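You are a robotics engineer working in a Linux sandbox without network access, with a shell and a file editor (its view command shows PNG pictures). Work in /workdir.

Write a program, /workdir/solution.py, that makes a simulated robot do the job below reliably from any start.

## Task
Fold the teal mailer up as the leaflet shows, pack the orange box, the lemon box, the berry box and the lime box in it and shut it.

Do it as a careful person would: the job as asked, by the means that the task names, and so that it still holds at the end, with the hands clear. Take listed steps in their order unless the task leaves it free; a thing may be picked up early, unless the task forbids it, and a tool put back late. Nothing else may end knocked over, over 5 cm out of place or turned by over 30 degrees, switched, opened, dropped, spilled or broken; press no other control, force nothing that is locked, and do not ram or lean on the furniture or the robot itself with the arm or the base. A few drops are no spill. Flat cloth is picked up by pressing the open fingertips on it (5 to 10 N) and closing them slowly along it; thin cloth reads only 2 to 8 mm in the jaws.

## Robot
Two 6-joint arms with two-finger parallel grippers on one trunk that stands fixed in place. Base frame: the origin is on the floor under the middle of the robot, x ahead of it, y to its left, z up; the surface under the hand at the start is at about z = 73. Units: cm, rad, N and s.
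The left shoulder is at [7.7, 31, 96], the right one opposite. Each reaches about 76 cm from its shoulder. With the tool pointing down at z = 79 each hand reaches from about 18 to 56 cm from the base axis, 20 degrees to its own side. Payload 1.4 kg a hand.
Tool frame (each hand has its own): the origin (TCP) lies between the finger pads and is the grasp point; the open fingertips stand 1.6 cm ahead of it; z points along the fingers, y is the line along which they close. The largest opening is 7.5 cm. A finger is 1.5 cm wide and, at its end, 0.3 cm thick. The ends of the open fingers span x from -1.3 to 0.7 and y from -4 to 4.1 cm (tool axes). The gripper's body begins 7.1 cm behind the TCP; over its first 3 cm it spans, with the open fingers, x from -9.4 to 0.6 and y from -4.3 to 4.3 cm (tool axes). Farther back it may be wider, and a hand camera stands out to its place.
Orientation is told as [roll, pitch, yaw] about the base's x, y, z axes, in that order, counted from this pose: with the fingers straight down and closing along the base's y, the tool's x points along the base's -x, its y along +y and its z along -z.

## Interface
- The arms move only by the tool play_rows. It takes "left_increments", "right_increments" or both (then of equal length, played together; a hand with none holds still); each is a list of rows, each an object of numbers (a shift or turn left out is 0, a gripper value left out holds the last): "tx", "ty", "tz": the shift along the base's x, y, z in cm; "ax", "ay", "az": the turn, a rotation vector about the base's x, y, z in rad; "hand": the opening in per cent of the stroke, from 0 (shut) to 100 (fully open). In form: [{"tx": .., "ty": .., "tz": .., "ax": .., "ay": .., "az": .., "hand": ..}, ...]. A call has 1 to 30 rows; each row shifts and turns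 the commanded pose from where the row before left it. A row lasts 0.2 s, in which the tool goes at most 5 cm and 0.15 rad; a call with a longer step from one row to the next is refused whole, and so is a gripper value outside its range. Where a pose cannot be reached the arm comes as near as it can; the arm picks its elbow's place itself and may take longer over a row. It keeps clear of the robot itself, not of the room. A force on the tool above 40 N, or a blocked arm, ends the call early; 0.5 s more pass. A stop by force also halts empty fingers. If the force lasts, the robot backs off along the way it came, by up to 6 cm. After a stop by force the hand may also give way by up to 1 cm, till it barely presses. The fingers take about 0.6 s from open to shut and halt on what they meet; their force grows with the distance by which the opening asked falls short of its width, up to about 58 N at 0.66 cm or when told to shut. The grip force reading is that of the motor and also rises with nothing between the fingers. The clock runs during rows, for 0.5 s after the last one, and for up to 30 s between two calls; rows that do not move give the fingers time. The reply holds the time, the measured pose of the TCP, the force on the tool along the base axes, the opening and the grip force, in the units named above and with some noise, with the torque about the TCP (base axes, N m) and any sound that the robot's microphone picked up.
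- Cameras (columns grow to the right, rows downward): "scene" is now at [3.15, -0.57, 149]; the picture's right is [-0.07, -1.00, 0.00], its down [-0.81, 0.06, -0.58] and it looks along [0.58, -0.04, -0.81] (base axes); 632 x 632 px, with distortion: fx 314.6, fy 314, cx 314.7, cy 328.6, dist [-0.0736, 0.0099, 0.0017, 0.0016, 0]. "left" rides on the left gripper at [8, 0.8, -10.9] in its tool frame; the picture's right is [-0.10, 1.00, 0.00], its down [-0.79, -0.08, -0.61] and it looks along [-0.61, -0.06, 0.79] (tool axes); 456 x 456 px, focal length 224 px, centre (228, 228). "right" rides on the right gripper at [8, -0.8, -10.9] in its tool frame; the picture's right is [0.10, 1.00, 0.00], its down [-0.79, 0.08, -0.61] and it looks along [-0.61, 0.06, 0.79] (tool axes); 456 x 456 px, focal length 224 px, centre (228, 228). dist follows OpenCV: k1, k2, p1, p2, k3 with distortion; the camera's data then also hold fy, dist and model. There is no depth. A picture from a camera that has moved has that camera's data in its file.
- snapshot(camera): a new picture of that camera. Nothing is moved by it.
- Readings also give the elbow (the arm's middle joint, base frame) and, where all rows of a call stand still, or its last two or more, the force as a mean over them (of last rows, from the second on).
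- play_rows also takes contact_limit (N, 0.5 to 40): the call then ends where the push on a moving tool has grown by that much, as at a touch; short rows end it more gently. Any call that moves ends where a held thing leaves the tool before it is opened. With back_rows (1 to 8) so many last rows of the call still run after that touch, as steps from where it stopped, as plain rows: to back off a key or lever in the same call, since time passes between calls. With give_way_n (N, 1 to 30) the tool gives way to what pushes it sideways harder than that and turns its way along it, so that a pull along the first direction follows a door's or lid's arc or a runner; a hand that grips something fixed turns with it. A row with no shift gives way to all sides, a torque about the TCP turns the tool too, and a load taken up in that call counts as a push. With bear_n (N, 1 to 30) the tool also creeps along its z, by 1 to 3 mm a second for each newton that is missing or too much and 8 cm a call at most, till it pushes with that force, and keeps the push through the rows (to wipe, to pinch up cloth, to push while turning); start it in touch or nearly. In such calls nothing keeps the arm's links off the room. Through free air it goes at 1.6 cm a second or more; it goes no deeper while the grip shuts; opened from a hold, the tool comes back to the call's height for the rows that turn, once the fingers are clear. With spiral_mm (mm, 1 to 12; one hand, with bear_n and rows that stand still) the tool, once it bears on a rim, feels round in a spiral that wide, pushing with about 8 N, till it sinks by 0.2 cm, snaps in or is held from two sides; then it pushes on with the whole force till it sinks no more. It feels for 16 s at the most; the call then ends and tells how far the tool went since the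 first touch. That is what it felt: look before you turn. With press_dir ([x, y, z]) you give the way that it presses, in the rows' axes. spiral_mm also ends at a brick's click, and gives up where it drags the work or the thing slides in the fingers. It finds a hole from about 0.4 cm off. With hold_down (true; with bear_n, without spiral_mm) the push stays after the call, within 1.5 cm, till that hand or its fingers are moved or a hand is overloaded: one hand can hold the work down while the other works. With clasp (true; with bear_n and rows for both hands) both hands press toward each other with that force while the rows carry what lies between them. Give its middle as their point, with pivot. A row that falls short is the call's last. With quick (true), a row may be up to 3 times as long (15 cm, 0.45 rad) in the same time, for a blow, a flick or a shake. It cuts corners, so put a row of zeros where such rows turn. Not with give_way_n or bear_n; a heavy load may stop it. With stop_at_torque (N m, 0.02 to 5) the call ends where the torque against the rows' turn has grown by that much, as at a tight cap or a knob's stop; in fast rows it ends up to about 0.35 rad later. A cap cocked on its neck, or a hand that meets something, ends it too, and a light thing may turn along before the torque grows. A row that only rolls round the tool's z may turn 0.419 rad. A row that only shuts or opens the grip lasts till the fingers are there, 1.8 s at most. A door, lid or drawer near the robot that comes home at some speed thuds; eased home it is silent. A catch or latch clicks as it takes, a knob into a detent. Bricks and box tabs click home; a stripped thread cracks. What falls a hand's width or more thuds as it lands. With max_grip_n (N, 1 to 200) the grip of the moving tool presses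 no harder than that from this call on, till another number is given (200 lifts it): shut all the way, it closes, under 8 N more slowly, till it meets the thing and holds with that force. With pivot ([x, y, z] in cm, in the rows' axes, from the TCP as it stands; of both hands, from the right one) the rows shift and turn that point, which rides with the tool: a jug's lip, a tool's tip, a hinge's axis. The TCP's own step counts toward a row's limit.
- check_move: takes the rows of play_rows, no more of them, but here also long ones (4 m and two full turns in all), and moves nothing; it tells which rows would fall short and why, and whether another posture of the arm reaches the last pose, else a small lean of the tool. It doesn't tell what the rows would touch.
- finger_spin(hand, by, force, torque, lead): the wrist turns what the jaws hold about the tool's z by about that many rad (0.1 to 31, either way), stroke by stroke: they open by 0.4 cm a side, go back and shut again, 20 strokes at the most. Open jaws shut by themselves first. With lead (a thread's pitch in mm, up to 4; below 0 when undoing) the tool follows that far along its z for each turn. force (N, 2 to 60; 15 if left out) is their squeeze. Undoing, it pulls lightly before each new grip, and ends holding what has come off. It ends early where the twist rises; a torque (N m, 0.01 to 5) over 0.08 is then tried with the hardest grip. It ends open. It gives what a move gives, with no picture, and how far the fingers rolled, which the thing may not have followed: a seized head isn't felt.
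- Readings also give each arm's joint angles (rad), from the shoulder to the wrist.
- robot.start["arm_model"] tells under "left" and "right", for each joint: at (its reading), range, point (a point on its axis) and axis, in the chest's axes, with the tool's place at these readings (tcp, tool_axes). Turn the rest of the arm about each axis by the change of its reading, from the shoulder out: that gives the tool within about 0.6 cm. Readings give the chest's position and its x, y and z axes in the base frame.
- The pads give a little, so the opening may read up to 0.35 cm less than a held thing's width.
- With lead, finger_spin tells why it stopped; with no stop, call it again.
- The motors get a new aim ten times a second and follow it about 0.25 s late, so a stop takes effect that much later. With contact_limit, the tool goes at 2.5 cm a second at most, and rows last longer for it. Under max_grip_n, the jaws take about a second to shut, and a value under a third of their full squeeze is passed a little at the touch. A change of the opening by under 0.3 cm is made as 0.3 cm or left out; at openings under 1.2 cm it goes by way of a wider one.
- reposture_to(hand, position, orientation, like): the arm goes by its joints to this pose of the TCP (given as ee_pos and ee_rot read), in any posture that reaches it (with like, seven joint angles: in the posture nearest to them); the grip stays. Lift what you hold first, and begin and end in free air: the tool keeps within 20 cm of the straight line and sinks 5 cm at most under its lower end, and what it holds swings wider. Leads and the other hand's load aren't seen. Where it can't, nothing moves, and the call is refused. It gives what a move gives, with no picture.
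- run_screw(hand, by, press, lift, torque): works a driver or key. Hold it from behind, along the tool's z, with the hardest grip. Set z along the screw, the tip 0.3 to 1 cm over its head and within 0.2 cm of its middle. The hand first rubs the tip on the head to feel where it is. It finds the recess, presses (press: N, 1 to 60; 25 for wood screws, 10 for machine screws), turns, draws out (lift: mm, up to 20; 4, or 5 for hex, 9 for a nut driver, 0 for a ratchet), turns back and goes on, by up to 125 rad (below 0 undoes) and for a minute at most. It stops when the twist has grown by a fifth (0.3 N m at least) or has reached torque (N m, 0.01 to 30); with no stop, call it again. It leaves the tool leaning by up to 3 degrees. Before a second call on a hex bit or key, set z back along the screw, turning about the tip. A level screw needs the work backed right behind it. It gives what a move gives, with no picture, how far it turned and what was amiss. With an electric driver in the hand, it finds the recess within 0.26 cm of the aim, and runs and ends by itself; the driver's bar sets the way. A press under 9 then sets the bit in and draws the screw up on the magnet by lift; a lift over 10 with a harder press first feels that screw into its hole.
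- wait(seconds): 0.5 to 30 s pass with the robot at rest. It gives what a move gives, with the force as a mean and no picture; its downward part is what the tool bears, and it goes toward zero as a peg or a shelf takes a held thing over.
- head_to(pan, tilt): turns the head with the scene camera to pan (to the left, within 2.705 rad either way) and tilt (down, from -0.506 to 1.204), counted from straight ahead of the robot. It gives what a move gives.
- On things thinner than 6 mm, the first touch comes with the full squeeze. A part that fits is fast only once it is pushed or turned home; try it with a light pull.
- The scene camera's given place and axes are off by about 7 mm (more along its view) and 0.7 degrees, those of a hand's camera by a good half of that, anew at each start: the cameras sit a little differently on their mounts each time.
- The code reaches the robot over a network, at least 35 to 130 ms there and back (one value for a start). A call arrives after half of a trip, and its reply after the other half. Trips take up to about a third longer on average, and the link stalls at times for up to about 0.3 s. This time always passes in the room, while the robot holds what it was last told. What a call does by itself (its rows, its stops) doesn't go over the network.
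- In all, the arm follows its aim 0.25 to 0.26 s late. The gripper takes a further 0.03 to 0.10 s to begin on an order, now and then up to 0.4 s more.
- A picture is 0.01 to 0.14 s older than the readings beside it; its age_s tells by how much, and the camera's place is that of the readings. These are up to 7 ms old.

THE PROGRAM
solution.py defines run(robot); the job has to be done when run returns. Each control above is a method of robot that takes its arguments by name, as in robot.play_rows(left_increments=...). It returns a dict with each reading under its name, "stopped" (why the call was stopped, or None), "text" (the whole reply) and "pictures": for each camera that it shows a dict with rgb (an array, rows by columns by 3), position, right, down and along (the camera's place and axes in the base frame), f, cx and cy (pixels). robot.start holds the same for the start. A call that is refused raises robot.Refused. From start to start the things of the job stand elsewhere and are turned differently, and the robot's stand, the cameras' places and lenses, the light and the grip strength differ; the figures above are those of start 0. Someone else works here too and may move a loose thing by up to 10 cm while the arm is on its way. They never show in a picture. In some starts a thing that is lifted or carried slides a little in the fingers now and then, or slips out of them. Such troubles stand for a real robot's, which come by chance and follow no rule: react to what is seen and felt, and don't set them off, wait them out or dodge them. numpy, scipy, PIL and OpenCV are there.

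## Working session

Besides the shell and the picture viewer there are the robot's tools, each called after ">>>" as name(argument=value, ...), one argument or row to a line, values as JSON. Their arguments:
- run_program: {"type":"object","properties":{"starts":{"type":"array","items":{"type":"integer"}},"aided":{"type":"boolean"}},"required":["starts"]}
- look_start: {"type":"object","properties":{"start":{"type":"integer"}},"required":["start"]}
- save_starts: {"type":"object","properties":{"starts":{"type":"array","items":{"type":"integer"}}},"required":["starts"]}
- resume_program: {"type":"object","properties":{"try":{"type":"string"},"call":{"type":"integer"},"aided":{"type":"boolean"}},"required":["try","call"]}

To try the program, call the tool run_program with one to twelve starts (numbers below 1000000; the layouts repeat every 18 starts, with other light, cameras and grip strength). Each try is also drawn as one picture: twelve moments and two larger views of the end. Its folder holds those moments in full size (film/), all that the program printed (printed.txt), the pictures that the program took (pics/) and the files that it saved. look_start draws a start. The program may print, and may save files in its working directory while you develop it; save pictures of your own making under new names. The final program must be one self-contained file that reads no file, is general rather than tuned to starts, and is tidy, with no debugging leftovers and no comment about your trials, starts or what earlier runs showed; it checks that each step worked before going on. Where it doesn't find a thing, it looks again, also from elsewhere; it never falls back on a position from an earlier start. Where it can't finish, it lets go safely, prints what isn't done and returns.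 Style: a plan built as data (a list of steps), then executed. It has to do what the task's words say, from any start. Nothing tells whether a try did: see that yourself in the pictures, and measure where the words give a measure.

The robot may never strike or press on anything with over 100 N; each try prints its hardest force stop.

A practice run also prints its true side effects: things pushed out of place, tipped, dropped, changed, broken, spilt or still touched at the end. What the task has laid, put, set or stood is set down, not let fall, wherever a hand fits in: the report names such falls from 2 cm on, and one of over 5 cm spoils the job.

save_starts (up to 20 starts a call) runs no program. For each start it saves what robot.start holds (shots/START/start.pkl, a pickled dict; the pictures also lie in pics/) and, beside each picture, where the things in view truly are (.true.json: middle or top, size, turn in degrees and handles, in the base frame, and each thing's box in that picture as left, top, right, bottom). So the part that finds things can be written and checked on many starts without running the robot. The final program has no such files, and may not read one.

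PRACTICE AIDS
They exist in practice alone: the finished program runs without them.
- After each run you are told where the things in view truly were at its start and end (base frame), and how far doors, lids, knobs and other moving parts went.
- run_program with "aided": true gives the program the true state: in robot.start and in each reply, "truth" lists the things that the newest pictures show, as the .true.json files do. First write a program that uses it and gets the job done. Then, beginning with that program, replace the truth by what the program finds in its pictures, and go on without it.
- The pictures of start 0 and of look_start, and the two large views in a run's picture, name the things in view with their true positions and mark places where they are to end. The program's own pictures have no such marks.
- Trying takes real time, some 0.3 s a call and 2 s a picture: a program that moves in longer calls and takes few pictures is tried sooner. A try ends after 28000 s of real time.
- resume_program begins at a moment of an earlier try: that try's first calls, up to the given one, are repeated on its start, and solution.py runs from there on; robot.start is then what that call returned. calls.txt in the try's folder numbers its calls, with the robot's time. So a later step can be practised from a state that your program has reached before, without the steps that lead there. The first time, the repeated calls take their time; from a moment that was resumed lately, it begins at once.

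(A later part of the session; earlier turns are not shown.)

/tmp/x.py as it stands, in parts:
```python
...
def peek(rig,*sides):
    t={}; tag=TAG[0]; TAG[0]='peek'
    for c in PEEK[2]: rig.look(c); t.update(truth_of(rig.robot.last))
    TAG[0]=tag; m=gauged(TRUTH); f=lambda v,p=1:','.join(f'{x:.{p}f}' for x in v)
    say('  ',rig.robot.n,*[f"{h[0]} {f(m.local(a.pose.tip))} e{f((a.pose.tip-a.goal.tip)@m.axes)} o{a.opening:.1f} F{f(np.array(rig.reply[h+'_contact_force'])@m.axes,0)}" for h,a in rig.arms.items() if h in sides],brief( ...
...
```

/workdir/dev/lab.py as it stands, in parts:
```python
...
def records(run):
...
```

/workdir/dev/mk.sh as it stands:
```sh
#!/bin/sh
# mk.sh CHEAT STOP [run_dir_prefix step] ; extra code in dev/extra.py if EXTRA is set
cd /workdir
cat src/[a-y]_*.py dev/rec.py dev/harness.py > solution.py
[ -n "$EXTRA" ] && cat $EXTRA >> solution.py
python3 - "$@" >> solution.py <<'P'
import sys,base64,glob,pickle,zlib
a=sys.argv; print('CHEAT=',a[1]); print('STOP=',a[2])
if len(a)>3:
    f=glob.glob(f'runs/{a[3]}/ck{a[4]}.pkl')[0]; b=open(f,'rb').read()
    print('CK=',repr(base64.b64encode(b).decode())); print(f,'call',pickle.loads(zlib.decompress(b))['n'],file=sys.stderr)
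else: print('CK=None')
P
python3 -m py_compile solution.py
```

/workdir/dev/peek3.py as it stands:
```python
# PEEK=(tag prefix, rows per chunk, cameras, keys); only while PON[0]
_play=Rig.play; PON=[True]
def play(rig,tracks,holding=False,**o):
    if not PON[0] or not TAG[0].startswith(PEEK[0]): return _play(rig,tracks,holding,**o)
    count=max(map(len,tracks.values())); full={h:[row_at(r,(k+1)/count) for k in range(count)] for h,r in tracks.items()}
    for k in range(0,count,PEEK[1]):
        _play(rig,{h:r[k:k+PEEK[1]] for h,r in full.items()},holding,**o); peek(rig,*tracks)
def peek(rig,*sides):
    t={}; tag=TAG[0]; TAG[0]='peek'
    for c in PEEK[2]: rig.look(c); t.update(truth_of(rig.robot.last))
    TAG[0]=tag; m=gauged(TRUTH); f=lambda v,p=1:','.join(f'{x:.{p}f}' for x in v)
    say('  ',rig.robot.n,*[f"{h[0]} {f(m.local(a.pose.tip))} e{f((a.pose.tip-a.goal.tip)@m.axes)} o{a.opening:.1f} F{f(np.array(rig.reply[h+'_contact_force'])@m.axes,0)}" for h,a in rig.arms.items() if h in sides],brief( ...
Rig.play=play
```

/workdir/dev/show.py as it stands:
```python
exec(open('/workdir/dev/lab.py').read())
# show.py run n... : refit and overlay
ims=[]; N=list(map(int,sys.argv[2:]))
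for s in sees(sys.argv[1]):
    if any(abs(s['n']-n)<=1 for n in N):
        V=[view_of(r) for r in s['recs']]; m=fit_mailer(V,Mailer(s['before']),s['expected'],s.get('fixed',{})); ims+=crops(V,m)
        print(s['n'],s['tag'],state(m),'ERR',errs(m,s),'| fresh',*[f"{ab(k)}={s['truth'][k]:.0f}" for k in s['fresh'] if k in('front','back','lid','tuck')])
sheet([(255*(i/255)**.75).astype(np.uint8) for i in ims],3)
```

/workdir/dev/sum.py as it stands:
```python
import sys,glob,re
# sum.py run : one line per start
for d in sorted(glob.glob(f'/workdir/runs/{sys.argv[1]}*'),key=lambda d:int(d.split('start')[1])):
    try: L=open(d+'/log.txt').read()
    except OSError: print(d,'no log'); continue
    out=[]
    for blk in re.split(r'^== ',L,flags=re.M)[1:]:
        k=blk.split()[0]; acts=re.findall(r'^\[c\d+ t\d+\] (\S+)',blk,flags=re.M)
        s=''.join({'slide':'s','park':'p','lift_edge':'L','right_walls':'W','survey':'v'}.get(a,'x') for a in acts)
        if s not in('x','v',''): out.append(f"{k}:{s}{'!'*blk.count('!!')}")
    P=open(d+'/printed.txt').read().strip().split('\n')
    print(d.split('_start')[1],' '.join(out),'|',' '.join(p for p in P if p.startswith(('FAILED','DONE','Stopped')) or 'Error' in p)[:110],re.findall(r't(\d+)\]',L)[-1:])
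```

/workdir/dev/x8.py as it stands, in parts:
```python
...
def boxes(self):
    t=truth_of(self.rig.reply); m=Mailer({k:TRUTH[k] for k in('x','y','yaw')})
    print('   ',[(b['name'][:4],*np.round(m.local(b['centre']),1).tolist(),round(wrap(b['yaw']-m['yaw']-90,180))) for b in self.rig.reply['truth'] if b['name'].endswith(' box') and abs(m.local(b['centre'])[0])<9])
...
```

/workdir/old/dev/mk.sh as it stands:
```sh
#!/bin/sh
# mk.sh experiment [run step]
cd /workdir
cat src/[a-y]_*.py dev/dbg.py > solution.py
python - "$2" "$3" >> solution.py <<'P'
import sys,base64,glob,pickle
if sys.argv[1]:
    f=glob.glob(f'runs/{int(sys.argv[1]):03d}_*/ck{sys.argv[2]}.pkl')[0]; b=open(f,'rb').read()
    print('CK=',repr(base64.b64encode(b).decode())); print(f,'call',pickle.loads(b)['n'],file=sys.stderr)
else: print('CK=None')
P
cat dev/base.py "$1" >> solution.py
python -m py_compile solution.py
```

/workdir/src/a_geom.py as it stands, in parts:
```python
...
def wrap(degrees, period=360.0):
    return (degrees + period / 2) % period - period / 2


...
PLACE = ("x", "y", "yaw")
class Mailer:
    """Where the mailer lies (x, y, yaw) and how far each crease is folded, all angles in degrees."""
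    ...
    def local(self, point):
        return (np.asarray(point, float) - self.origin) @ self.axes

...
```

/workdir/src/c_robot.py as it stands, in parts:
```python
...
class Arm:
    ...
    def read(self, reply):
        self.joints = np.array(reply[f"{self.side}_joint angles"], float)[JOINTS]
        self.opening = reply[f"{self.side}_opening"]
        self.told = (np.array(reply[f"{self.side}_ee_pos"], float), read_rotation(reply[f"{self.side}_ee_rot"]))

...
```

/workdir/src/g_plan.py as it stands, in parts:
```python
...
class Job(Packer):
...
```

>>> run_program(
  starts=[4,12,20,23],
  aided=true,
)

```text
start 4: the program ran to its end; ended at 1274 s after 709 calls; force stops 0; side effects: none; picture: runs/127_start4/film.png
truly, at the start (base frame, cm): teal mailer middle [41.3, -4.6, 73.1], turned -123.0 degrees; orange box middle [55.4, 28.7, 73.9], turned 22.0 degrees; teal mailer inside top [41.6, -4.9, 73.2], turned -123.0 degrees; berry box middle [67.8, 20.0, 73.9], turned -137.0 degrees; lime box middle [64.4, -16.7, 74.0], turned -178.0 degrees; teal mailer right front ear middle [29.7, -9.2, 73.1], turned to -0.0 degrees (shut 90.0, open 0.0); teal mailer right wall top middle [33.9, -16.0, 73.1], turned to -0.0 degrees (shut 90.0, open 0.0); teal mailer right outer wall middle [35.4, -13.7, 73.1], turned to -0.0 degrees (shut 90.0, open 0.0); teal mailer right inner wall middle [32.4, -18.2, 73.1], turned to -0.0 degrees (shut 90.0, open 0.0); teal mailer right back ear middle [41.8, -17.1, 73.1], turned to 0.0 degrees (shut 90.0, open 0.0); teal mailer front wall middle [35.1, -0.6, 73.1], turned to -0.0 degrees (shut 90.0, open 0.0); teal mailer back wall middle [47.5, -8.7, 73.1], turned to -0.0 degrees (shut 90.0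, open 0.0); teal mailer right lid wing middle [48.7, -20.5, 73.1], turned to 0.0 degrees (shut 90.0, open 0.0); teal mailer lid middle [53.6, -12.7, 73.1], turned to -0.0 degrees (shut 90.0, open 0.0); teal mailer left front ear middle [40.8, 7.8, 73.1], turned to -0.0 degrees (shut 90.0, open 0.0); teal mailer left outer wall middle [47.2, 4.4, 73.1], turned to -0.0 degrees (shut 90.0, open 0.0)
truly, at the end (base frame, cm): flask cup middle [52.5, -60.0, 89.6], turned -90.0 degrees; cracked liner middle [54.5, -44.0, 81.7], turned 90.0 degrees; flask casing middle [52.5, -60.0, 80.5], turned -90.0 degrees; mill crank middle [54.0, 55.3, 76.1], turned -90.0 degrees; teal mailer left wall top middle [40.2, 9.5, 78.1], turned to 92.7 degrees (shut 90.0, open 0.0); teal mailer left outer wall middle [40.2, 9.7, 75.6], turned to 89.5 degrees (shut 90.0, open 0.0); teal mailer left inner wall middle [40.2, 9.2, 75.6], turned to 86.5 degrees (shut 90.0, open 0.0); domed thumb nut middle [60.0, 52.0, 75.0], turned 90.0 degrees; teal mailer right wall top middle [41.8, -6.6, 78.1], turned to 93.4 degrees (shut 90.0, open 0.0)
truly, parts that move: teal mailer right front ear turns from 90 (shut) to 0 (open) degrees: -0 at the start, -14.1 to 152 on the way, 89.4 at the end; teal mailer right wall top turns from 90 (shut) to 0 (open) degrees: -0 at the start, -0.1 to 101.6 on the way, 93.4 at the end; teal mailer right outer wall turns from 90 (shut) to 0 (open) degrees: -0 at the start, -0.2 to 90.6 on the way, 89.5 at the end; teal mailer right inner wall turns from 90 (shut) to 0 (open) degrees: -0 at the start, -0 to 107.8 on the way, 85.8 at the end; teal mailer right back ear turns from 90 (shut) to 0 (open) degrees: 0 at the start, -8.3 to 147.6 on the way, 89.4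 at the end; teal mailer front wall turns from 90 (shut) to 0 (open) degrees: -0 at the start, -0 to 144.4 on the way, 89.1 at the end; teal mailer back wall turns from 90 (shut) to 0 (open) degrees: -0 at the start, -0.2 to 144.6 on the way, 90.3 at the end; teal mailer right lid wing turns from 90 (shut) to 0 (open) degrees: 0 at the start, -20.3 to 152.5 on the way, 90 at the end
DONE 25
c 709 cpu 113 {'survey': 2, 'park': 2, 'slide first': 3, 'lift_edge front': 2, 'slide upright': 2}

start 12: the program ran to its end; ended at 1396 s after 768 calls; force stops 0; side effects: none; picture: runs/127_start12/film.png
truly, at the start (base frame, cm): teal mailer middle [31.2, 6.3, 73.1], turned -92.0 degrees; orange box middle [33.1, 23.4, 74.1], turned -13.0 degrees; teal mailer inside top [31.6, 6.3, 73.2], turned -92.0 degrees; lemon box middle [41.0, -21.9, 73.9], turned -172.0 degrees; berry box middle [52.9, 13.2, 74.1], turned 14.0 degrees; lime box middle [37.4, -30.5, 73.9], turned 88.0 degrees; teal mailer left outer wall middle [31.6, 17.1, 73.1], turned to -0.0 degrees (shut 90.0, open 0.0); teal mailer right inner wall middle [30.5, -9.9, 73.1], turned to -0.0 degrees (shut 90.0, open 0.0); teal mailer left wall top middle [31.7, 19.8, 73.1], turned to -0.0 degrees (shut 90.0, open 0.0); teal mailer front wall middle [23.8, 6.6, 73.1], turned to -0.0 degrees (shut 90.0, open 0.0); teal mailer back wall middle [38.6, 6.0, 73.1], turned to -0.0 degrees (shut 90.0, open 0.0); teal mailer left front ear middle [24.4, 16.7, 73.1], turned to -0.0 degrees (shut 90.0, open 0.0); teal mailer left back ear middle [38.8, 16.1, 73.1], turned to 0.0 degrees (shut 90.0, open 0.0); teal mailer right wall top middle [30.6, -7.2, 73.1], turned to -0.0 degrees (shut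 90.0, open 0.0); teal mailer right back ear middle [38.0, -4.1, 73.1], turned to -0.0 degrees (shut 90.0, open 0.0); teal mailer left inner wall middle [31.9, 22.5, 73.1], turned to -0.0 degrees (shut 90.0, open 0.0)
truly, at the end (base frame, cm): cracked liner middle [39.5, -49.0, 81.7], turned 90.0 degrees; flask cup middle [37.5, -65.0, 89.6], turned -90.0 degrees; mill crank middle [39.0, 50.3, 76.1], turned -90.0 degrees; domed thumb nut middle [45.0, 47.0, 75.0], turned 90.0 degrees; ring burr middle [33.5, 58.5, 74.3], turned -120.0 degrees; flask casing middle [37.5, -65.0, 80.5], turned -90.0 degrees; parts board middle [45.0, 50.0, 74.1], turned -90.0 degrees; setting wheel middle [45.0, 53.3, 74.4], turned 90.0 degrees; mill spindle middle [51.0, 53.5, 80.0], turned 90.0 degrees; cone burr middle [51.0, 47.0, 75.1], turned 90.0 degrees; teal mailer right wall top middle [43.1, -9.1, 78.1], turned to 89.4 degrees (shut 90.0, open 0.0); mill body middle [47.0, 70.0, 76.5], turned -90.0 degrees; teal mailer right outer wall middle [43.1, -9.3, 75.6], turned to 89.4 degrees (shut 90.0, open 0.0); teal mailer right inner wall middle [43.1, -8.8, 75.7], turned to 89.8 degrees (shut 90.0, open 0.0); teal mailer left wall top middle [43.0, 7.1, 78.1], turned to 88.2 degrees (shut 90.0, open 0.0)
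truly, parts that move: teal mailer left outer wall turns from 90 (shut) to 0 (open) degrees: -0 at the start, -6 to 90.5 on the way, 89.5 at the end; teal mailer right inner wall turns from 90 (shut) to 0 (open) degrees: -0 at the start, -0 to 106.4 on the way, 89.8 at the end; teal mailer left wall top turns from 90 (shut) to 0 (open) degrees: -0 at the start, -0.5 to 102.4 on the way, 88.2 at the end; teal mailer front wall turns from 90 (shut) to 0 (open) degrees: -0 at the start, -0 to 144.9 on the way, 89.2 at the end; teal mailer back wall turns from 90 (shut) to 0 (open) degrees: -0 at the start, -0.1 to 145.4 on the way, 90.3 at the end; teal mailer left front ear turns from 90 (shut) to 0 (open) degrees: -0 at the start, -14.9 to 149.8 on the way, 89.4 at the end; teal mailer left back ear turns from 90 (shut) to 0 (open) degrees: 0 at the start, -10.1 to 150 on the way, 89.4 at the end; teal mailer right wall top turns from 90 (shut) to 0 (open) degrees: -0 at the start, -0.1 to 95.1 on the way, 89.4 at the end
set the walls upright: a move was cut short: stopped in row 11 (right hand): the arm was blocked; the commanded pose is now the measured one
DONE 25
c 768 cpu 122 {'survey': 2, 'park': 4, 'slide first': 2, 'lift_edge front': 5, 'slide upright': 2}

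start 20: the program ran to its end; ended at 1322 s after 743 calls; force stops 3, the hardest at 40 N; side effects: none; picture: runs/127_start20/film.png
truly, at the start (base frame, cm): teal mailer middle [41.1, 15.0, 73.1], turned -100.0 degrees; orange box middle [40.6, 33.1, 74.1], turned -78.0 degrees; teal mailer inside top [41.5, 14.9, 73.2], turned -100.0 degrees; lemon box middle [56.2, -17.9, 73.9], turned -141.0 degrees; berry box middle [54.0, 40.4, 73.9], turned -19.0 degrees; lime box middle [45.2, -16.0, 73.9], turned -7.0 degrees; teal mailer right front ear middle [32.3, 6.2, 73.1], turned to 0.0 degrees (shut 90.0, open 0.0); teal mailer right inner wall middle [38.4, -1.0, 73.1], turned to -0.0 degrees (shut 90.0, open 0.0); teal mailer right wall top middle [38.8, 1.6, 73.1], turned to -0.0 degrees (shut 90.0, open 0.0); teal mailer left front ear middle [35.7, 26.2, 73.1], turned to -0.0 degrees (shut 90.0, open 0.0); teal mailer right outer wall middle [39.3, 4.3, 73.1], turned to 0.0 degrees (shut 90.0, open 0.0); teal mailer front wall middle [33.8, 16.2, 73.1], turned to 0.0 degrees (shut 90.0, open 0.0); teal mailer left outer wall middle [42.9, 25.6, 73.1], turned to -0.0 degrees (shut 90.0, open 0.0); teal mailer left wall top middle [43.4, 28.3, 73.1], turned to -0.0 degrees (shut 90.0, open 0.0); teal mailer left inner wall middle [43.8, 30.9, 73.1], turned to 0.0 degrees (shut 90.0, open 0.0); teal mailer right back ear middle [46.5, 3.8, 73.1], turned to 0.0 degrees (shut 90.0, open 0.0)
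truly, at the end (base frame, cm): teal mailer middle [41.6, 1.4, 73.1], turned -90.0 degrees; orange box middle [55.7, 31.6, 73.9], turned 0.0 degrees; teal mailer inside top [42.0, 1.4, 73.2], turned -90.0 degrees; lemon box middle [39.3, -26.2, 73.9], turned -180.0 degrees; berry box middle [54.0, 40.4, 73.9], turned -19.0 degrees; lime box middle [50.5, -26.1, 73.9], turned 0.0 degrees; flask cup middle [47.5, -55.0, 89.6], turned -90.0 degrees; cracked liner middle [49.5, -39.0, 81.7], turned 90.0 degrees; flask casing middle [47.5, -55.0, 80.5], turned -90.0 degrees; mill crank middle [49.0, 60.3, 76.1], turned -90.0 degrees; teal mailer left inner wall middle [41.8, 17.6, 73.2], turned to 0.3 degrees (shut 90.0, open 0.0); teal mailer right wall top middle [41.5, -10.0, 77.3], turned to 16.5 degrees (shut 90.0, open 0.0); teal mailer right inner wall middle [41.6, -8.4, 79.2], turned to 67.5 degrees (shut 90.0, open 0.0); teal mailer left wall top middle [41.8, 15.0, 73.1], turned to -0.4 degrees (shut 90.0, open 0.0); domed thumb nut middle [55.0, 57.0, 75.0], turned 90.0 degrees; teal mailer left lid wing middle [47.8, 10.6, 83.0], turned to 0.2 degrees (shut 90.0, open 0.0)
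truly, parts that move: teal mailer right front ear turns from 90 (shut) to 0 (open) degrees: 0 at the start, -17.8 to 148.6 on the way, 87.9 at the end; teal mailer right inner wall turns from 90 (shut) to 0 (open) degrees: -0 at the start, -0 to 132.1 on the way, 67.5 at the end; teal mailer right wall top turns from 90 (shut) to 0 (open) degrees: -0 at the start, -0 to 57.8 on the way, 16.5 at the end; teal mailer left front ear turns from 90 (shut) to 0 (open) degrees: -0 at the start, -17.8 to 150.2 on the way, 72.1 at the end; teal mailer right outer wall turns from 90 (shut) to 0 (open) degrees: 0 at the start, -0.2 to 90.5 on the way, 51.8 at the end; teal mailer front wall turns from 90 (shut) to 0 (open) degrees: 0 at the start, 0 to 145.4 on the way, 86.6 at the end; teal mailer left outer wall turns from 90 (shut) to 0 (open) degrees: -0 at the start, -1.1 to 5.4 on the way, 0.5 at the end; teal mailer left wall top turns from 90 (shut) to 0 (open) degrees: -0 at the start, -0.8 to 0.1 on the way, -0.4 at the end
roll the right side over and latch it: a move was cut short: stopped in row 2 (left hand): the force on the tool passed its limit at 40 N (the readings are from after the stop); the commanded pose is now the measured one
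slide the mailer to its place: the mailer has moved
slide the mailer to its place: the mailer has moved
roll the right side over and latch it: a move was cut short: stopped in row 2 (right hand): the force on the tool passed its limit at 40 N (the readings are from after the stop); the commanded pose is now the measured one
roll the right side over and latch it: a move was cut short: stopped in row 6 (left hand): the force on the tool passed its limit at 40 N (the readings are from after the stop); the commanded pose is now the measured one
FAILED 13 could not roll the right side over and latch it
c 743 cpu 115 {'survey': 2, 'park': 3, 'slide first': 3, 'lift_edge front': 2, 'slide upright': 7, 'lift_edge right inner': 2, 'right_walls': 4, 'latch_side right': 4}

start 23: the program ran to its end; ended at 1384 s after 770 calls; force stops 0; side effects: none; picture: runs/127_start23/film.png
truly, at the start (base frame, cm): teal mailer middle [37.2, 0.6, 73.1], turned -57.0 degrees; orange box middle [46.4, 32.7, 73.9], turned 145.0 degrees; teal mailer inside top [37.6, 0.8, 73.2], turned -57.0 degrees; lemon box middle [54.5, -17.8, 73.9], turned -93.0 degrees; berry box middle [61.9, 18.7, 73.9], turned -51.0 degrees; lime box middle [52.3, -29.8, 73.9], turned 125.0 degrees; teal mailer left back ear middle [37.9, 13.1, 73.1], turned to 0.0 degrees (shut 90.0, open 0.0); teal mailer left outer wall middle [31.4, 9.7, 73.1], turned to -0.0 degrees (shut 90.0, open 0.0); teal mailer left wall top middle [29.9, 12.0, 73.1], turned to -0.0 degrees (shut 90.0, open 0.0); teal mailer left inner wall middle [28.5, 14.3, 73.1], turned to -0.0 degrees (shut 90.0, open 0.0); teal mailer left lid wing middle [44.7, 16.4, 73.1], turned to 0.0 degrees (shut 90.0, open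 0.0); teal mailer back wall middle [43.5, 4.6, 73.1], turned to -0.0 degrees (shut 90.0, open 0.0); teal mailer left front ear middle [25.7, 5.3, 73.1], turned to -0.0 degrees (shut 90.0, open 0.0); teal mailer lid middle [49.6, 8.5, 73.1], turned to -0.0 degrees (shut 90.0, open 0.0); flask cup middle [47.5, -60.0, 89.6], turned -90.0 degrees; teal mailer front wall middle [31.0, -3.3, 73.1], turned to 0.0 degrees (shut 90.0, open 0.0)
truly, at the end (base frame, cm): berry box middle [40.7, 3.0, 74.1], turned -9.0 degrees; flask cup middle [47.5, -60.0, 89.6], turned -90.0 degrees; cracked liner middle [49.5, -44.0, 81.7], turned 90.0 degrees; flask casing middle [47.5, -60.0, 80.5], turned -90.0 degrees; mill crank middle [49.0, 55.3, 76.1], turned -90.0 degrees; ring burr middle [43.5, 63.5, 74.3], turned -120.0 degrees; domed thumb nut middle [55.0, 52.0, 75.0], turned 90.0 degrees; teal mailer right wall top middle [38.8, -7.3, 78.1], turned to 87.3 degrees (shut 90.0, open 0.0); parts board middle [55.0, 55.0, 74.1], turned -90.0 degrees; teal mailer left wall top middle [41.1, 8.7, 78.1], turned to 88.5 degrees (shut 90.0, open 0.0); setting wheel middle [55.0, 58.3, 74.4], turned 90.0 degrees; teal mailer right lid wing middle [38.5, -6.6, 77.4], turned to 88.4 degrees (shut 90.0, open 0.0); teal mailer left lid wing middle [40.6, 8.2, 77.4], turned to 88.4 degrees (shut 90.0, open 0.0); teal mailer right outer wall middle [38.8, -7.5, 75.6], turned to 89.5 degrees (shut 90.0, open 0.0); teal mailer left outer wall middle [41.2, 8.9, 75.6], turned to 89.5 degrees (shut 90.0, open 0.0); teal mailer right inner wall middle [38.9, -7.0, 75.7], turned to 91.9 degrees (shut 90.0, open 0.0)
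truly, parts that move: teal mailer left back ear turns from 90 (shut) to 0 (open) degrees: 0 at the start, -8.2 to 144.2 on the way, 89.4 at the end; teal mailer left outer wall turns from 90 (shut) to 0 (open) degrees: -0 at the start, -2.6 to 90.5 on the way, 89.5 at the end; teal mailer left wall top turns from 90 (shut) to 0 (open) degrees: -0 at the start, -0.8 to 103.2 on the way, 88.5 at the end; teal mailer left inner wall turns from 90 (shut) to 0 (open) degrees: -0 at the start, -0 to 106.6 on the way, 90.7 at the end; teal mailer left lid wing turns from 90 (shut) to 0 (open) degrees: 0 at the start, 0 to 152.5 on the way, 88.4 at the end; teal mailer back wall turns from 90 (shut) to 0 (open) degrees: -0 at the start, -0.1 to 144.5 on the way, 90.1 at the end; teal mailer left front ear turns from 90 (shut) to 0 (open) degrees: -0 at the start, -11.3 to 149.6 on the way, 89.4 at the end; teal mailer lid turns from 90 (shut) to 0 (open) degrees: -0 at the start, -35.6 to 75.9 on the way, 75.5 at the end
lift the left side's edge: a move was cut short: stopped in row 4 (left hand): the held thing left the tool; the commanded pose is now the measured one
FAILED 24 could not press the lid shut
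c 770 cpu 130 {'survey': 2, 'park': 2, 'slide first': 2, 'lift_edge front': 2, 'slide upright': 2, 'lift_edge right inner': 2, 'lift_edge left inner': 2, 'press_lid': 4}
```

```bash
cd /workdir; python3 dev/sum.py 127; sed -n '/== 13/,$p' runs/127_start20/log.txt | cut -c1-200; echo; sed -n '/== 15/,$p' runs/127_start23/log.txt | cut -c1-200
```

```text
4 1:ppsss 4:LL 5:sL 8:s 13:LWx 14:Lx 20:sx | DONE 25 ['1217']
12 1:ppppss 4:LLLLL 5:L 8:s 13:LWx! 14:Lx 15:sx | DONE 25 ['1337']
20 1:pppsss 4:LL 5:L 8:s 13:LLWxsssWxssWxsWx!!!!! | FAILED 13 could not roll the right side over and latch it ['1233']
23 1:ppss 4:LL 5:sL 8:s 13:LLWx 14:LLx! 19:sx 24:xxxx | FAILED 24 could not press the lid shut ['1357']
== 13 c330
[c330 t638] lift_edge right inner
  o7.50 z-0.33 a0  o6.85 z-0.38 a0  o6.63 z-0.49 a9  o6.54 z-0.44 a15  o5.88 z-0.46 a27  o7.50 z0.29 a7     -> front=84 back=83 rfe=90 rr=5 ri=5 x=41.6 y=2.1 yaw=-85 ERR 
[c348 t668] lift_edge right inner
  o7.48 z-0.38 a7  o6.53 z-0.39 a7  o6.46 z-0.68 a17  o6.17 z-0.46 a26  o5.74 z-0.56 a32  o7.50 z0.09 a15     -> tuck=2 rr=8 ri=8 rw=-2 ERR rr+7 ri-7
[c366 t698] right_walls
     -> front=89 back=86 rfe=84 ERR lfe+5 lbe+5 rfe-4 rr+7 ri-7
[c396 t748] latch_side right
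     STOP 424 stopped in row 7 (right hand): the arm was blocked; the comm ([42.66, -5.93, 75.22], [1.5, 0.8, 1.0], 0.6)
     STOP 429 stopped in row 2 (left hand): the force on the tool passed i ([40.33, -6.55, 74.78], [0.2, 1.0, 1.3], 1.6)
     !! c430 a move was cut short: stopped in row 2 (left hand): the forc 
     -> front=79 back=83 tuck=4 lfe=73 rfe=88 ro=54 rr=74 ri=74 rw=6 x=41.3 yaw=-82 ERR lbe+6 rr+43 rw+6 x+0.4
[c438 t818] slide upright
     !! c444 the mailer has moved 
     -> front=83 tuck=1 lfe=75 lr=1 li=1 rfe=86 rbe=86 rw=2 x=42.6 y=4.8 ERR lbe+5 rr+43
[c451 t834] slide upright
     !! c457 the mailer has moved 
     -> lid=1 tuck=-1 lfe=70 lo=2 rbe=84 x=43.7 y=7.6 ERR lbe+5 rr+44
[c464 t848] slide upright
     -> lid=-1 tuck=1 lfe=67 lbe=94 rfe=84 rw=0 x=41.8 y=2.8 yaw=-86 ERR lfe-4 lbe+7 rr+44
[c480 t868] right_walls
     -> front=87 back=86 lfe=65 lbe=92 lr=-3 li=-3 rbe=86 ERR lfe-7 lbe+5 rfe-5 rr+44
[c509 t917] latch_side right
     STOP 531 stopped in row 7 (right hand): the arm was blocked; the comm ([42.55, -5.19, 75.19], [0.3, -0.1, -1.0], 0.6)
     STOP 535 stopped in row 7 (right hand): the arm was blocked; the comm ([41.31, -5.37, 75.22], [0.5, 0.1, 0.7], 0.61)
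     STOP 543 stopped in row 2 (right hand): the force on the tool passed  ([40.33, -5.93, 74.77], [0.8, 0.1, 0.8], 1.62)
     !! c544 a move was cut short: stopped in row 2 (right hand): the for 
     -> front=78 tuck=-1 rbe=82 ro=53 rr=77 ri=77 rw=6 yaw=-83 ERR lfe-6 lbe+6 rfe-5 rr+45 rw+4 x+0.5 yaw+1.6
[c552 t993] slide upright
     -> front=74 back=84 lfe=71 rbe=80 rr=75 ri=75 x=41.7 y=2.7 yaw=-84 ERR lbe+5 rr+43 rw+6 x+0.5 yaw+1.6
[c568 t1012] slide upright
     -> back=81 tuck=1 lfe=76 lw=0 rfe=88 rw=2 x=41.9 y=3.2 yaw=-90 ERR lfe+4 lbe+6 rfe+8 rr+44
[c584 t1031] right_walls
     -> front=78 back=85 lbe=84 ro=52 ERR lfe+5 rr+44
[c612 t1080] latch_side right
     STOP 634 stopped in row 7 (right hand): the arm was blocked; the comm ([41.99, -3.28, 75.82], [0.7, -0.2, 0.9], 4.69)
     STOP 638 stopped in row 7 (right hand): the arm was blocked; the comm ([41.61, -3.62, 75.93], [-0.2, 0.5, 0.2], 4.79)
     STOP 642 stopped in row 7 (right hand): the arm was blocked; the comm ([41.39, -3.74, 75.93], [0.7, -0.6, 0.7], 4.79)
     STOP 646 stopped in row 7 (right hand): the arm was blocked; the comm ([40.74, -3.62, 75.06], [1.4, 0.0, -0.5], 4.83)
     STOP 649 stopped in row 6 (left hand): the force on the tool passed i ([39.41, -4.99, 78.51], [-1.7, -1.9, -0.6], 4.39)
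     !! c650 a move was cut short: stopped in row 6 (left hand): the forc 
     -> front=80 back=83 tuck=-2 lfe=74 lbe=90 lw=-2 rbe=80 ro=43 rr=52 ri=52 x=41.4 y=4.8 yaw=-96 ERR rr+30 ri-24
[c658 t1161] slide upright
     -> back=81 tuck=0 lfe=76 x=41.4 y=2.0 yaw=-90 ERR lfe+4 rfe+8 rr+31 ri-24
[c672 t1183] right_walls
     -> front=88 back=85 lbe=91 rfe=91 ERR lfe+4 lbe+5 rr+31 ri-24
[c699 t1233] latch_side right
     left-tool 732 stopped in row 5 (right hand):
     -> front=93 lid=-2 tuck=2 lfe=65 lbe=90 ro=53 rr=46 ri=46 y=1.0 ERR lfe-7 rr+29 ri-22
FAILED 13 could not roll the right side over and latch it

== 15 c465
[c465 t865] pack orange
     -> front=90 back=90 lid=-1 lo=90 lr=90 li=90 ERR 
== 16 c494
[c494 t901] pack lemon
     ->  ERR 
== 17 c522
[c522 t940] pack berry
     ->  ERR 
== 18 c549
[c549 t978] pack lime
     -> y=0.5 ERR 
== 19 c579
[c579 t1020] slide upright
     -> x=41.6 y=1.5 yaw=-92 ERR 
[c594 t1040] crease_wing left
     -> lid=0 lw=92 ERR 
== 20 c624
[c624 t1101] crease_wing right
     -> lid=1 rw=92 y=1.8 ERR 
== 21 c653
[c653 t1164] crease_tuck
     -> lid=-7 tuck=68 y=1.2 ERR rw+6
== 22 c675
[c675 t1214] lower_lid
     -> lid=29 tuck=62 lw=86 rw=82 yaw=-98 ERR tuck-5 rw-7
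== 23 c689
[c689 t1240] tuck_in
     -> lid=78 tuck=93 lw=78 rw=76 x=41.0 y=0.6 ERR tuck-7 lw-11 rw-13
== 24 c720
[c720 t1290] press_lid
     -> lid=77 tuck=93 lw=80 ERR tuck-7 lw-8 rw-12
[c733 t1313] press_lid
     -> lid=77 tuck=93 ERR tuck-7 lw-8 rw-12
[c746 t1336] press_lid
     -> lid=78 tuck=95 ERR tuck-5 lw-8 rw-12
[c758 t1357] press_lid
     -> lid=78 tuck=93 rw=87 ERR tuck-8 lw-8
FAILED 24 could not press the lid shut
```

View /workdir/runs/127_start4/film.png

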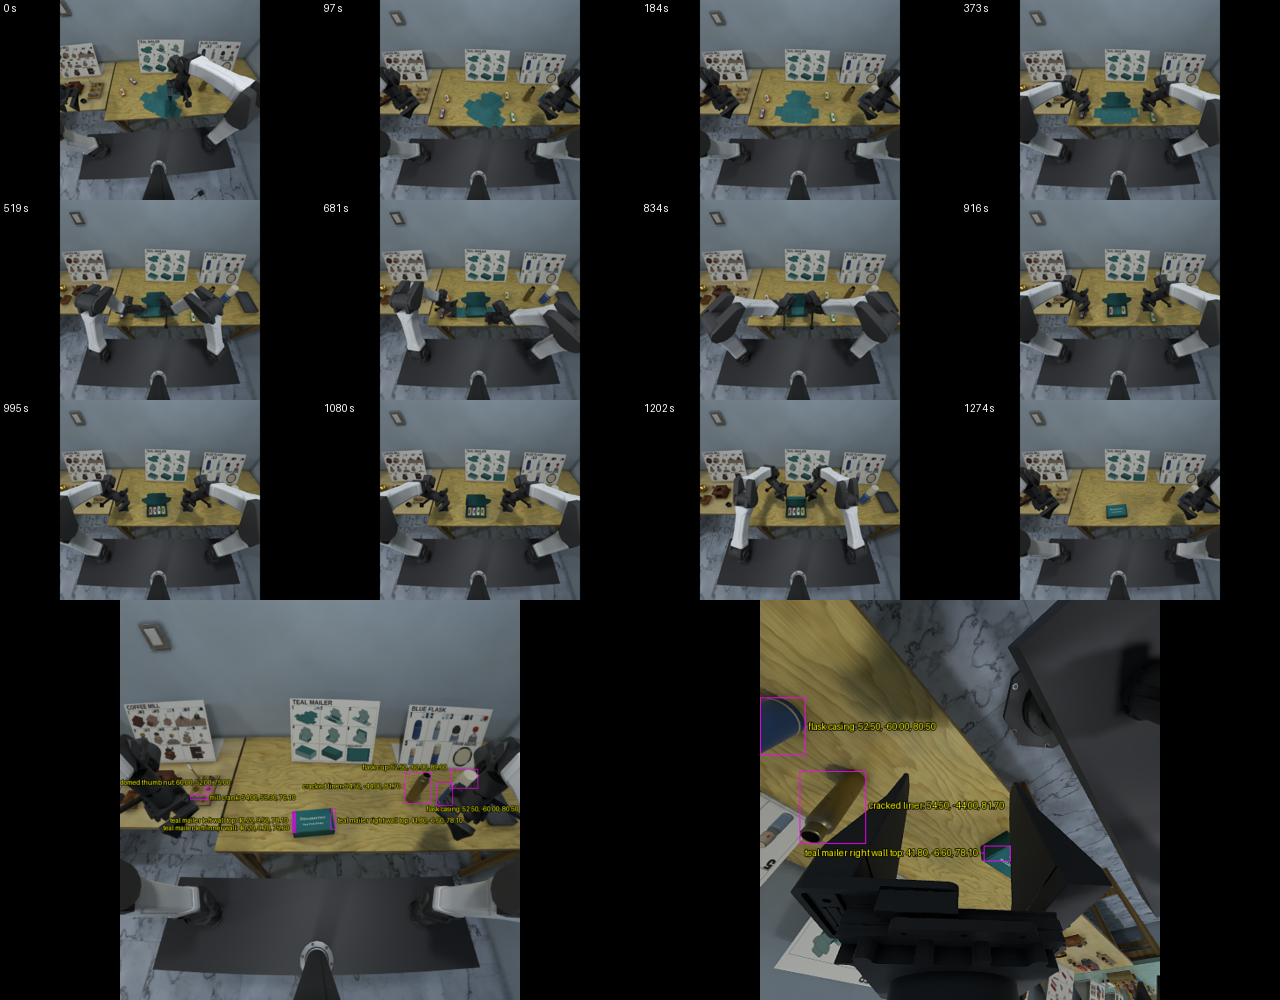

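```bash
cd /workdir; cat > dev/boxes.py <<'E'
exec(open('/workdir/dev/lab.py').read())
# boxes.py run : true places of the boxes in/over the mailer, and hand vs box
for d in sorted(glob.glob(f'/workdir/runs/{sys.argv[1]}*')):
  run=d.split('/')[-1]; last=None; print(run)
  for r in records(run):
    if r['run']!=run or r['n']<300: continue
    t=r['truth']; m=Mailer({k:t[k] for k in PLACE})
    B={k:np.r_[m.local(b[:3]),wrap(b[3]-t['yaw']-90,180),b[4]].round(1).tolist() for k,b in r['boxes'].items() if abs(m.local(b[:3])[0])<9 and abs(m.local(b[:3])[1])<9}
    s=' '.join(f"{k[:3]}({b[0]},{b[1]}{'' if abs(b[2]-1.1)<.15 else ' h%.1f'%b[2]}{'' if abs(b[3])<3 else ' y%d'%b[3]}{'' if b[4]<3 else ' t%d'%b[4]})" for k,b in B.items())
    key=np.array([b[:3] for b in B.values()])
    if B and (last is None or key.shape!=last.shape or np.abs(key-last).max()>.25): print('  ',r['n'],r['tag'],s); last=key
E
python3 dev/boxes.py 127; python3 dev/show.py 127_start23 579 720
```

```text
127_start12
   532 pack orange ora(-4.8,-0.6 h7.5 t13)
   545 pack orange ora(-5.3,0.3)
   564 pack lemon ora(-5.3,0.3) lem(4.6,-0.3 h8.0 t13)
   577 pack lemon ora(-5.3,0.3) lem(5.5,-0.0)
   595 pack berry ora(-5.3,0.3) lem(5.5,-0.0) ber(-1.3,-0.3 h7.4)
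   605 pack berry ora(-5.3,0.3) lem(5.7,0.2) ber(-1.8,0.5)
   622 pack lime ora(-5.3,0.3) lem(5.7,0.2) ber(-1.8,0.5) lim(1.8,-0.4 h7.8)
   632 pack lime ora(-5.3,0.3) lem(5.7,0.2) ber(-1.8,0.5) lim(1.8,0.5)
127_start20
127_start23
   479 pack orange ora(-4.6,-0.9 h7.5 t12)
   490 pack orange ora(-5.8,-0.1)
   506 pack lemon ora(-5.8,-0.1) lem(4.2,-0.5 h7.4 t12)
   518 pack lemon ora(-5.8,-0.1) lem(4.8,0.7)
   537 pack berry ora(-5.8,-0.1) lem(4.8,0.7) ber(-1.1,-0.4 h7.3)
   545 pack berry ora(-5.8,-0.1) lem(4.8,0.7) ber(-2.2,0.4)
   564 pack lime ora(-5.8,-0.1) lem(4.8,0.7) ber(-2.2,0.4) lim(1.6,-0.6 h7.3)
   575 pack lime ora(-6.0,-0.1) lem(4.8,0.6) ber(-2.4,0.3) lim(1.0,0.2)
127_start4
   462 pack orange ora(-4.1,-0.7 h7.9 t13)
   473 pack orange ora(-5.1,0.1)
   492 pack lemon ora(-5.1,0.1) lem(4.8,-0.4 h7.5 t13)
   504 pack lemon ora(-5.1,0.1) lem(5.5,0.1)
   521 pack berry ora(-5.1,0.1) ber(-1.0,-1.2 h7.0) lem(5.5,0.1)
   533 pack berry ora(-5.2,0.1) ber(-1.8,-0.0) lem(5.5,0.1)
   552 pack lime ora(-5.2,0.1) ber(-1.8,-0.0) lim(1.7,-0.8 h7.3) lem(5.5,0.1)
   563 pack lime ora(-5.2,0.1) ber(-1.8,-0.0) lim(1.6,0.5) lem(5.5,0.1)
720 tuck_in front=90 back=90 lid=78 tuck=93 lfe=90 lbe=90 lo=90 lr=90 li=90 lw=78 rfe=90 rbe=90 ro=90 rr=90 ri=90 rw=76 ERR tuck-7 lw-11 rw-13 x-0.13 | fresh front=89 tuck=100 lid=76
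```

View /tmp/g.png

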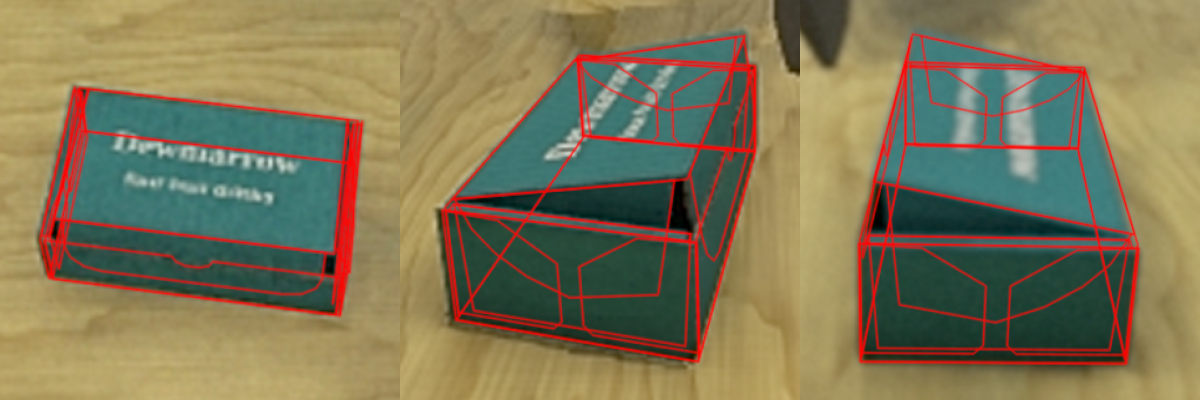

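```bash
cd /workdir; cat dev/peek3.py > /tmp/x.py; cat >> /tmp/x.py <<'E'
ONLY=1
PEEK=('latch_side',30,['scene','left','right'],['x','y','yaw','front','back','right outer','right rim','right inner','right front ear','right back ear'])
PON[0]=False
_rs=Job.roll_side
def rs(job,side):
    _rs(job,side); PON[0]=True; peek(job.rig,'left','right')
Job.roll_side=rs
E
EXTRA=/tmp/x.py sh dev/mk.sh 0 14 127_start20 c396
```

```text
runs/127_start20/ckc396.pkl call 396
```

>>> resume_program(
  try="127_start20",
  call=396,
  aided=true,
)

```text
start 20: the program ran to its end; ended at 823 s after 82 calls; force stops 0; side effects: none; picture: runs/128_start20/film.png
truly, at the start (base frame, cm): teal mailer middle [41.1, 15.0, 73.1], turned -100.0 degrees; orange box middle [40.6, 33.1, 74.1], turned -78.0 degrees; teal mailer inside top [41.5, 14.9, 73.2], turned -100.0 degrees; lemon box middle [56.2, -17.9, 73.9], turned -141.0 degrees; berry box middle [54.0, 40.4, 73.9], turned -19.0 degrees; lime box middle [45.2, -16.0, 73.9], turned -7.0 degrees; teal mailer right front ear middle [32.3, 6.2, 73.1], turned to 0.0 degrees (shut 90.0, open 0.0); teal mailer right inner wall middle [38.4, -1.0, 73.1], turned to -0.0 degrees (shut 90.0, open 0.0); teal mailer right wall top middle [38.8, 1.6, 73.1], turned to -0.0 degrees (shut 90.0, open 0.0); teal mailer left front ear middle [35.7, 26.2, 73.1], turned to -0.0 degrees (shut 90.0, open 0.0); teal mailer right outer wall middle [39.3, 4.3, 73.1], turned to 0.0 degrees (shut 90.0, open 0.0); teal mailer front wall middle [33.8, 16.2, 73.1], turned to 0.0 degrees (shut 90.0, open 0.0); teal mailer left outer wall middle [42.9, 25.6, 73.1], turned to -0.0 degrees (shut 90.0, open 0.0); teal mailer left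 wall top middle [43.4, 28.3, 73.1], turned to -0.0 degrees (shut 90.0, open 0.0); teal mailer left inner wall middle [43.8, 30.9, 73.1], turned to 0.0 degrees (shut 90.0, open 0.0); teal mailer right back ear middle [46.5, 3.8, 73.1], turned to 0.0 degrees (shut 90.0, open 0.0)
truly, at the end (base frame, cm): teal mailer middle [41.9, 2.2, 73.1], turned -84.0 degrees; orange box middle [55.7, 31.6, 73.9], turned 0.0 degrees; teal mailer inside top [42.3, 2.3, 73.2], turned -84.0 degrees; lemon box middle [39.3, -26.2, 73.9], turned -180.0 degrees; berry box middle [54.0, 40.4, 73.9], turned -19.0 degrees; lime box middle [50.5, -26.1, 73.9], turned 0.0 degrees; flask cup middle [47.5, -55.0, 89.6], turned -90.0 degrees; cracked liner middle [49.5, -39.0, 81.7], turned 90.0 degrees; flask casing middle [47.5, -55.0, 80.5], turned -90.0 degrees; teal mailer left inner wall middle [40.3, 18.4, 73.1], turned to 0.5 degrees (shut 90.0, open 0.0); mill crank middle [49.0, 60.3, 76.1], turned -90.0 degrees; teal mailer left lid wing middle [46.2, 12.0, 83.0], turned to 0.3 degrees (shut 90.0, open 0.0); teal mailer left wall top middle [40.6, 15.7, 73.1], turned to -0.5 degrees (shut 90.0, open 0.0); domed thumb nut middle [55.0, 57.0, 75.0], turned 90.0 degrees; ring burr middle [43.5, 68.5, 74.3], turned -120.0 degrees; teal mailer left front ear middle [38.2, 10.0, 75.5], turned to 88.5 degrees (shut 90.0, open 0.0)
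truly, parts that move: teal mailer right front ear turns from 90 (shut) to 0 (open) degrees: 0 at the start, -17.8 to 148.6 on the way, 89.4 at the end; teal mailer right inner wall turns from 90 (shut) to 0 (open) degrees: -0 at the start, -0 to 107.5 on the way, 86.6 at the end; teal mailer right wall top turns from 90 (shut) to 0 (open) degrees: -0 at the start, -0 to 94 on the way, 92.6 at the end; teal mailer left front ear turns from 90 (shut) to 0 (open) degrees: -0 at the start, -17.8 to 150.2 on the way, 88.5 at the end; teal mailer right outer wall turns from 90 (shut) to 0 (open) degrees: 0 at the start, -0.2 to 90.5 on the way, 89.4 at the end; teal mailer front wall turns from 90 (shut) to 0 (open) degrees: 0 at the start, 0 to 145.4 on the way, 87.9 at the end; teal mailer left outer wall turns from 90 (shut) to 0 (open) degrees: -0 at the start, -1.1 to 0.2 on the way, 0.2 at the end; teal mailer left wall top turns from 90 (shut) to 0 (open) degrees: -0 at the start, -0.8 to 0.1 on the way, -0.5 at the end
DONE 14
c 478 cpu 8 {}
```

```bash
cd /workdir; cat runs/128_start20/log.txt | cut -c1-220; for s in 4 12 23; do sed -n '/== 13/,/== 15/p' runs/127_start$s/log.txt | grep -A3 latch_side | cut -c1-160; done
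```

```text
== 13 c397
[c397 t748] latch_side right
   420 l -3.6,-0.3,-0.0 e-0.3,-0.8,-0.5 o0.0 F-2,-1,16 r 7.2,-0.3,2.6 e0.0,0.3,0.4 o2.6 F1,-1,2 x=41.8 y=2.4 yaw=-84 front=87 back=83 ro=88 rr=84 ri=61 rfe=89 rbe=89
   424 r 7.3,0.4,0.7 e-0.1,-0.2,0.2 o2.6 F-1,-1,2 x=41.8 y=2.4 yaw=-84 front=87 back=83 ro=90 rr=91 ri=67 rfe=89
   428 r 7.2,0.6,1.9 e-0.2,-0.1,0.3 o2.6 F-2,1,-1 x=41.8 y=2.4 yaw=-84 front=87 back=84 ro=89 rr=89 ri=62 rfe=89
   432 r 7.2,0.7,1.9 e-0.1,0.0,0.3 o2.6 F0,-3,1 x=41.8 y=2.3 yaw=-84 front=87 back=84 ro=88 rr=88 ri=62 rfe=89
   436 r 7.3,0.7,1.7 e-0.0,0.0,0.1 o2.6 F0,-2,1 x=41.8 y=2.3 yaw=-84 front=87 back=84 ro=89 rr=90 ri=62 rfe=89
   440 r 8.2,0.8,1.8 e-0.0,0.2,0.2 o0.6 F-2,2,1 x=41.8 y=2.4 yaw=-84 front=86 back=84 ro=90 rr=73 ri=108 rfe=89 rbe=89
   444 r 8.1,0.7,1.8 e0.1,0.1,0.2 o0.6 F-2,2,-0 x=41.9 y=2.3 yaw=-84 front=86 back=84 ro=90 rr=73 ri=107 rfe=89 rbe=89
     STOP 445 stopped in row 7 (right hand): the arm was blocked; the comm ([42.38, -6.03, 74.88], [0.6, 1.5, 0.4], 0.63)
     heard 445 click
   449 l -3.8,-0.2,-0.1 e-0.3,-0.6,-0.5 o0.0 F-3,-3,20 x=41.9 y=2.2 yaw=-84 front=88 back=87 ro=90 rr=94 ri=87 rfe=89 rbe=89
   453 r 8.1,0.1,2.8 e0.1,-0.5,-0.5 o1.6 F1,0,-1 x=41.9 y=2.2 yaw=-84 front=88 back=88 ro=89 rr=93 ri=87 rfe=89 rbe=89
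   457 r 8.2,-4.4,8.3 e0.3,-0.7,-0.5 o2.5 F-1,2,-0 x=41.9 y=2.2 yaw=-84 front=88 back=88 ro=89 rr=93 ri=87 rfe=89
   461 l -5.8,-4.5,8.8 e-0.4,-0.5,-0.5 o0.0 F1,2,-1 x=41.9 y=2.2 yaw=-84 front=88 ro=89 rr=93 ri=87 rfe=89
   465 l -20.3,-1.3,16.0 e-0.4,-0.3,-0.4 o7.5 F0,1,-1 x=41.9 y=2.2 yaw=-84 front=88 back=88 ro=89 rr=93 ri=87 rfe=89 rbe=89
   470 r 19.3,-5.7,16.0 e0.3,-0.6,-0.3 o7.4 F-0,-1,-2 x=41.9 y=2.2 yaw=-84 ro=89 rr=93 ri=87 rfe=89
     -> front=89 back=87 lid=2 lfe=84 lbe=90 rfe=91 rbe=92 ro=84 rr=88 ri=88 rw=-4 x=41.6 y=1.9 yaw=-85 ERR ro-5 rr-4 rw-5 yaw-1.2
   478 l -40.7,-10.6,26.0 e-0.2,-0.1,0.0 o7.5 F0,1,-3 r 41.2,-19.0,26.1 e0.2,0.2,0.1 o7.4 F0,1,-0 x=41.9 y=2.2 yaw=-84
[c363 t686] latch_side right
     STOP 391 stopped in row 7 (right hand): the arm was blocked; the comm ([41.59, -6.92, 74.5], [1.0, 1.1, 0.3], 0.64)
     heard 391 click
     -> front=91 back=88 tuck=-2 lfe=89 lbe=86 ro=84 rr=89 ri=89 rw=-4 ERR lr-5 ro-5 rr-6 ri+4 rw-4
--
[c420 t782] latch_side left
     heard 444 click
     -> back=89 lid=0 tuck=4 lfe=93 lbe=88 lo=87 lr=89 li=90 rw=1 x=42.6 ERR front+4 lr-7 li+6
== 15 c452
[c414 t792] latch_side right
     heard 442 click
     -> front=90 back=89 tuck=5 lfe=83 rfe=94 rbe=94 ro=84 rr=88 ri=88 ERR lfe-6 rfe+4 ro-5
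== 14 c450
--
[c468 t885] latch_side left
     heard 496 click
     -> front=94 back=91 tuck=4 lfe=89 lo=85 lr=89 li=89 lw=2 rw=-1 ERR lo-4
== 15 c504
[c357 t683] latch_side right
     heard 383 click
     -> front=94 back=88 tuck=2 lfe=85 lbe=89 ro=85 rr=88 ri=88 ERR rbe-7 ro-4 x-0.3
== 14 c391
--
[c428 t804] latch_side left
     STOP 454 stopped in row 7 (left hand): the arm was blocked; the comma ([40.07, 9.83, 74.33], [0.8, -1.6, 1.5], 0.63)
     heard 454 click
     -> tuck=3 lfe=90 lo=92 lr=88 li=88 rw=1 ERR 
```

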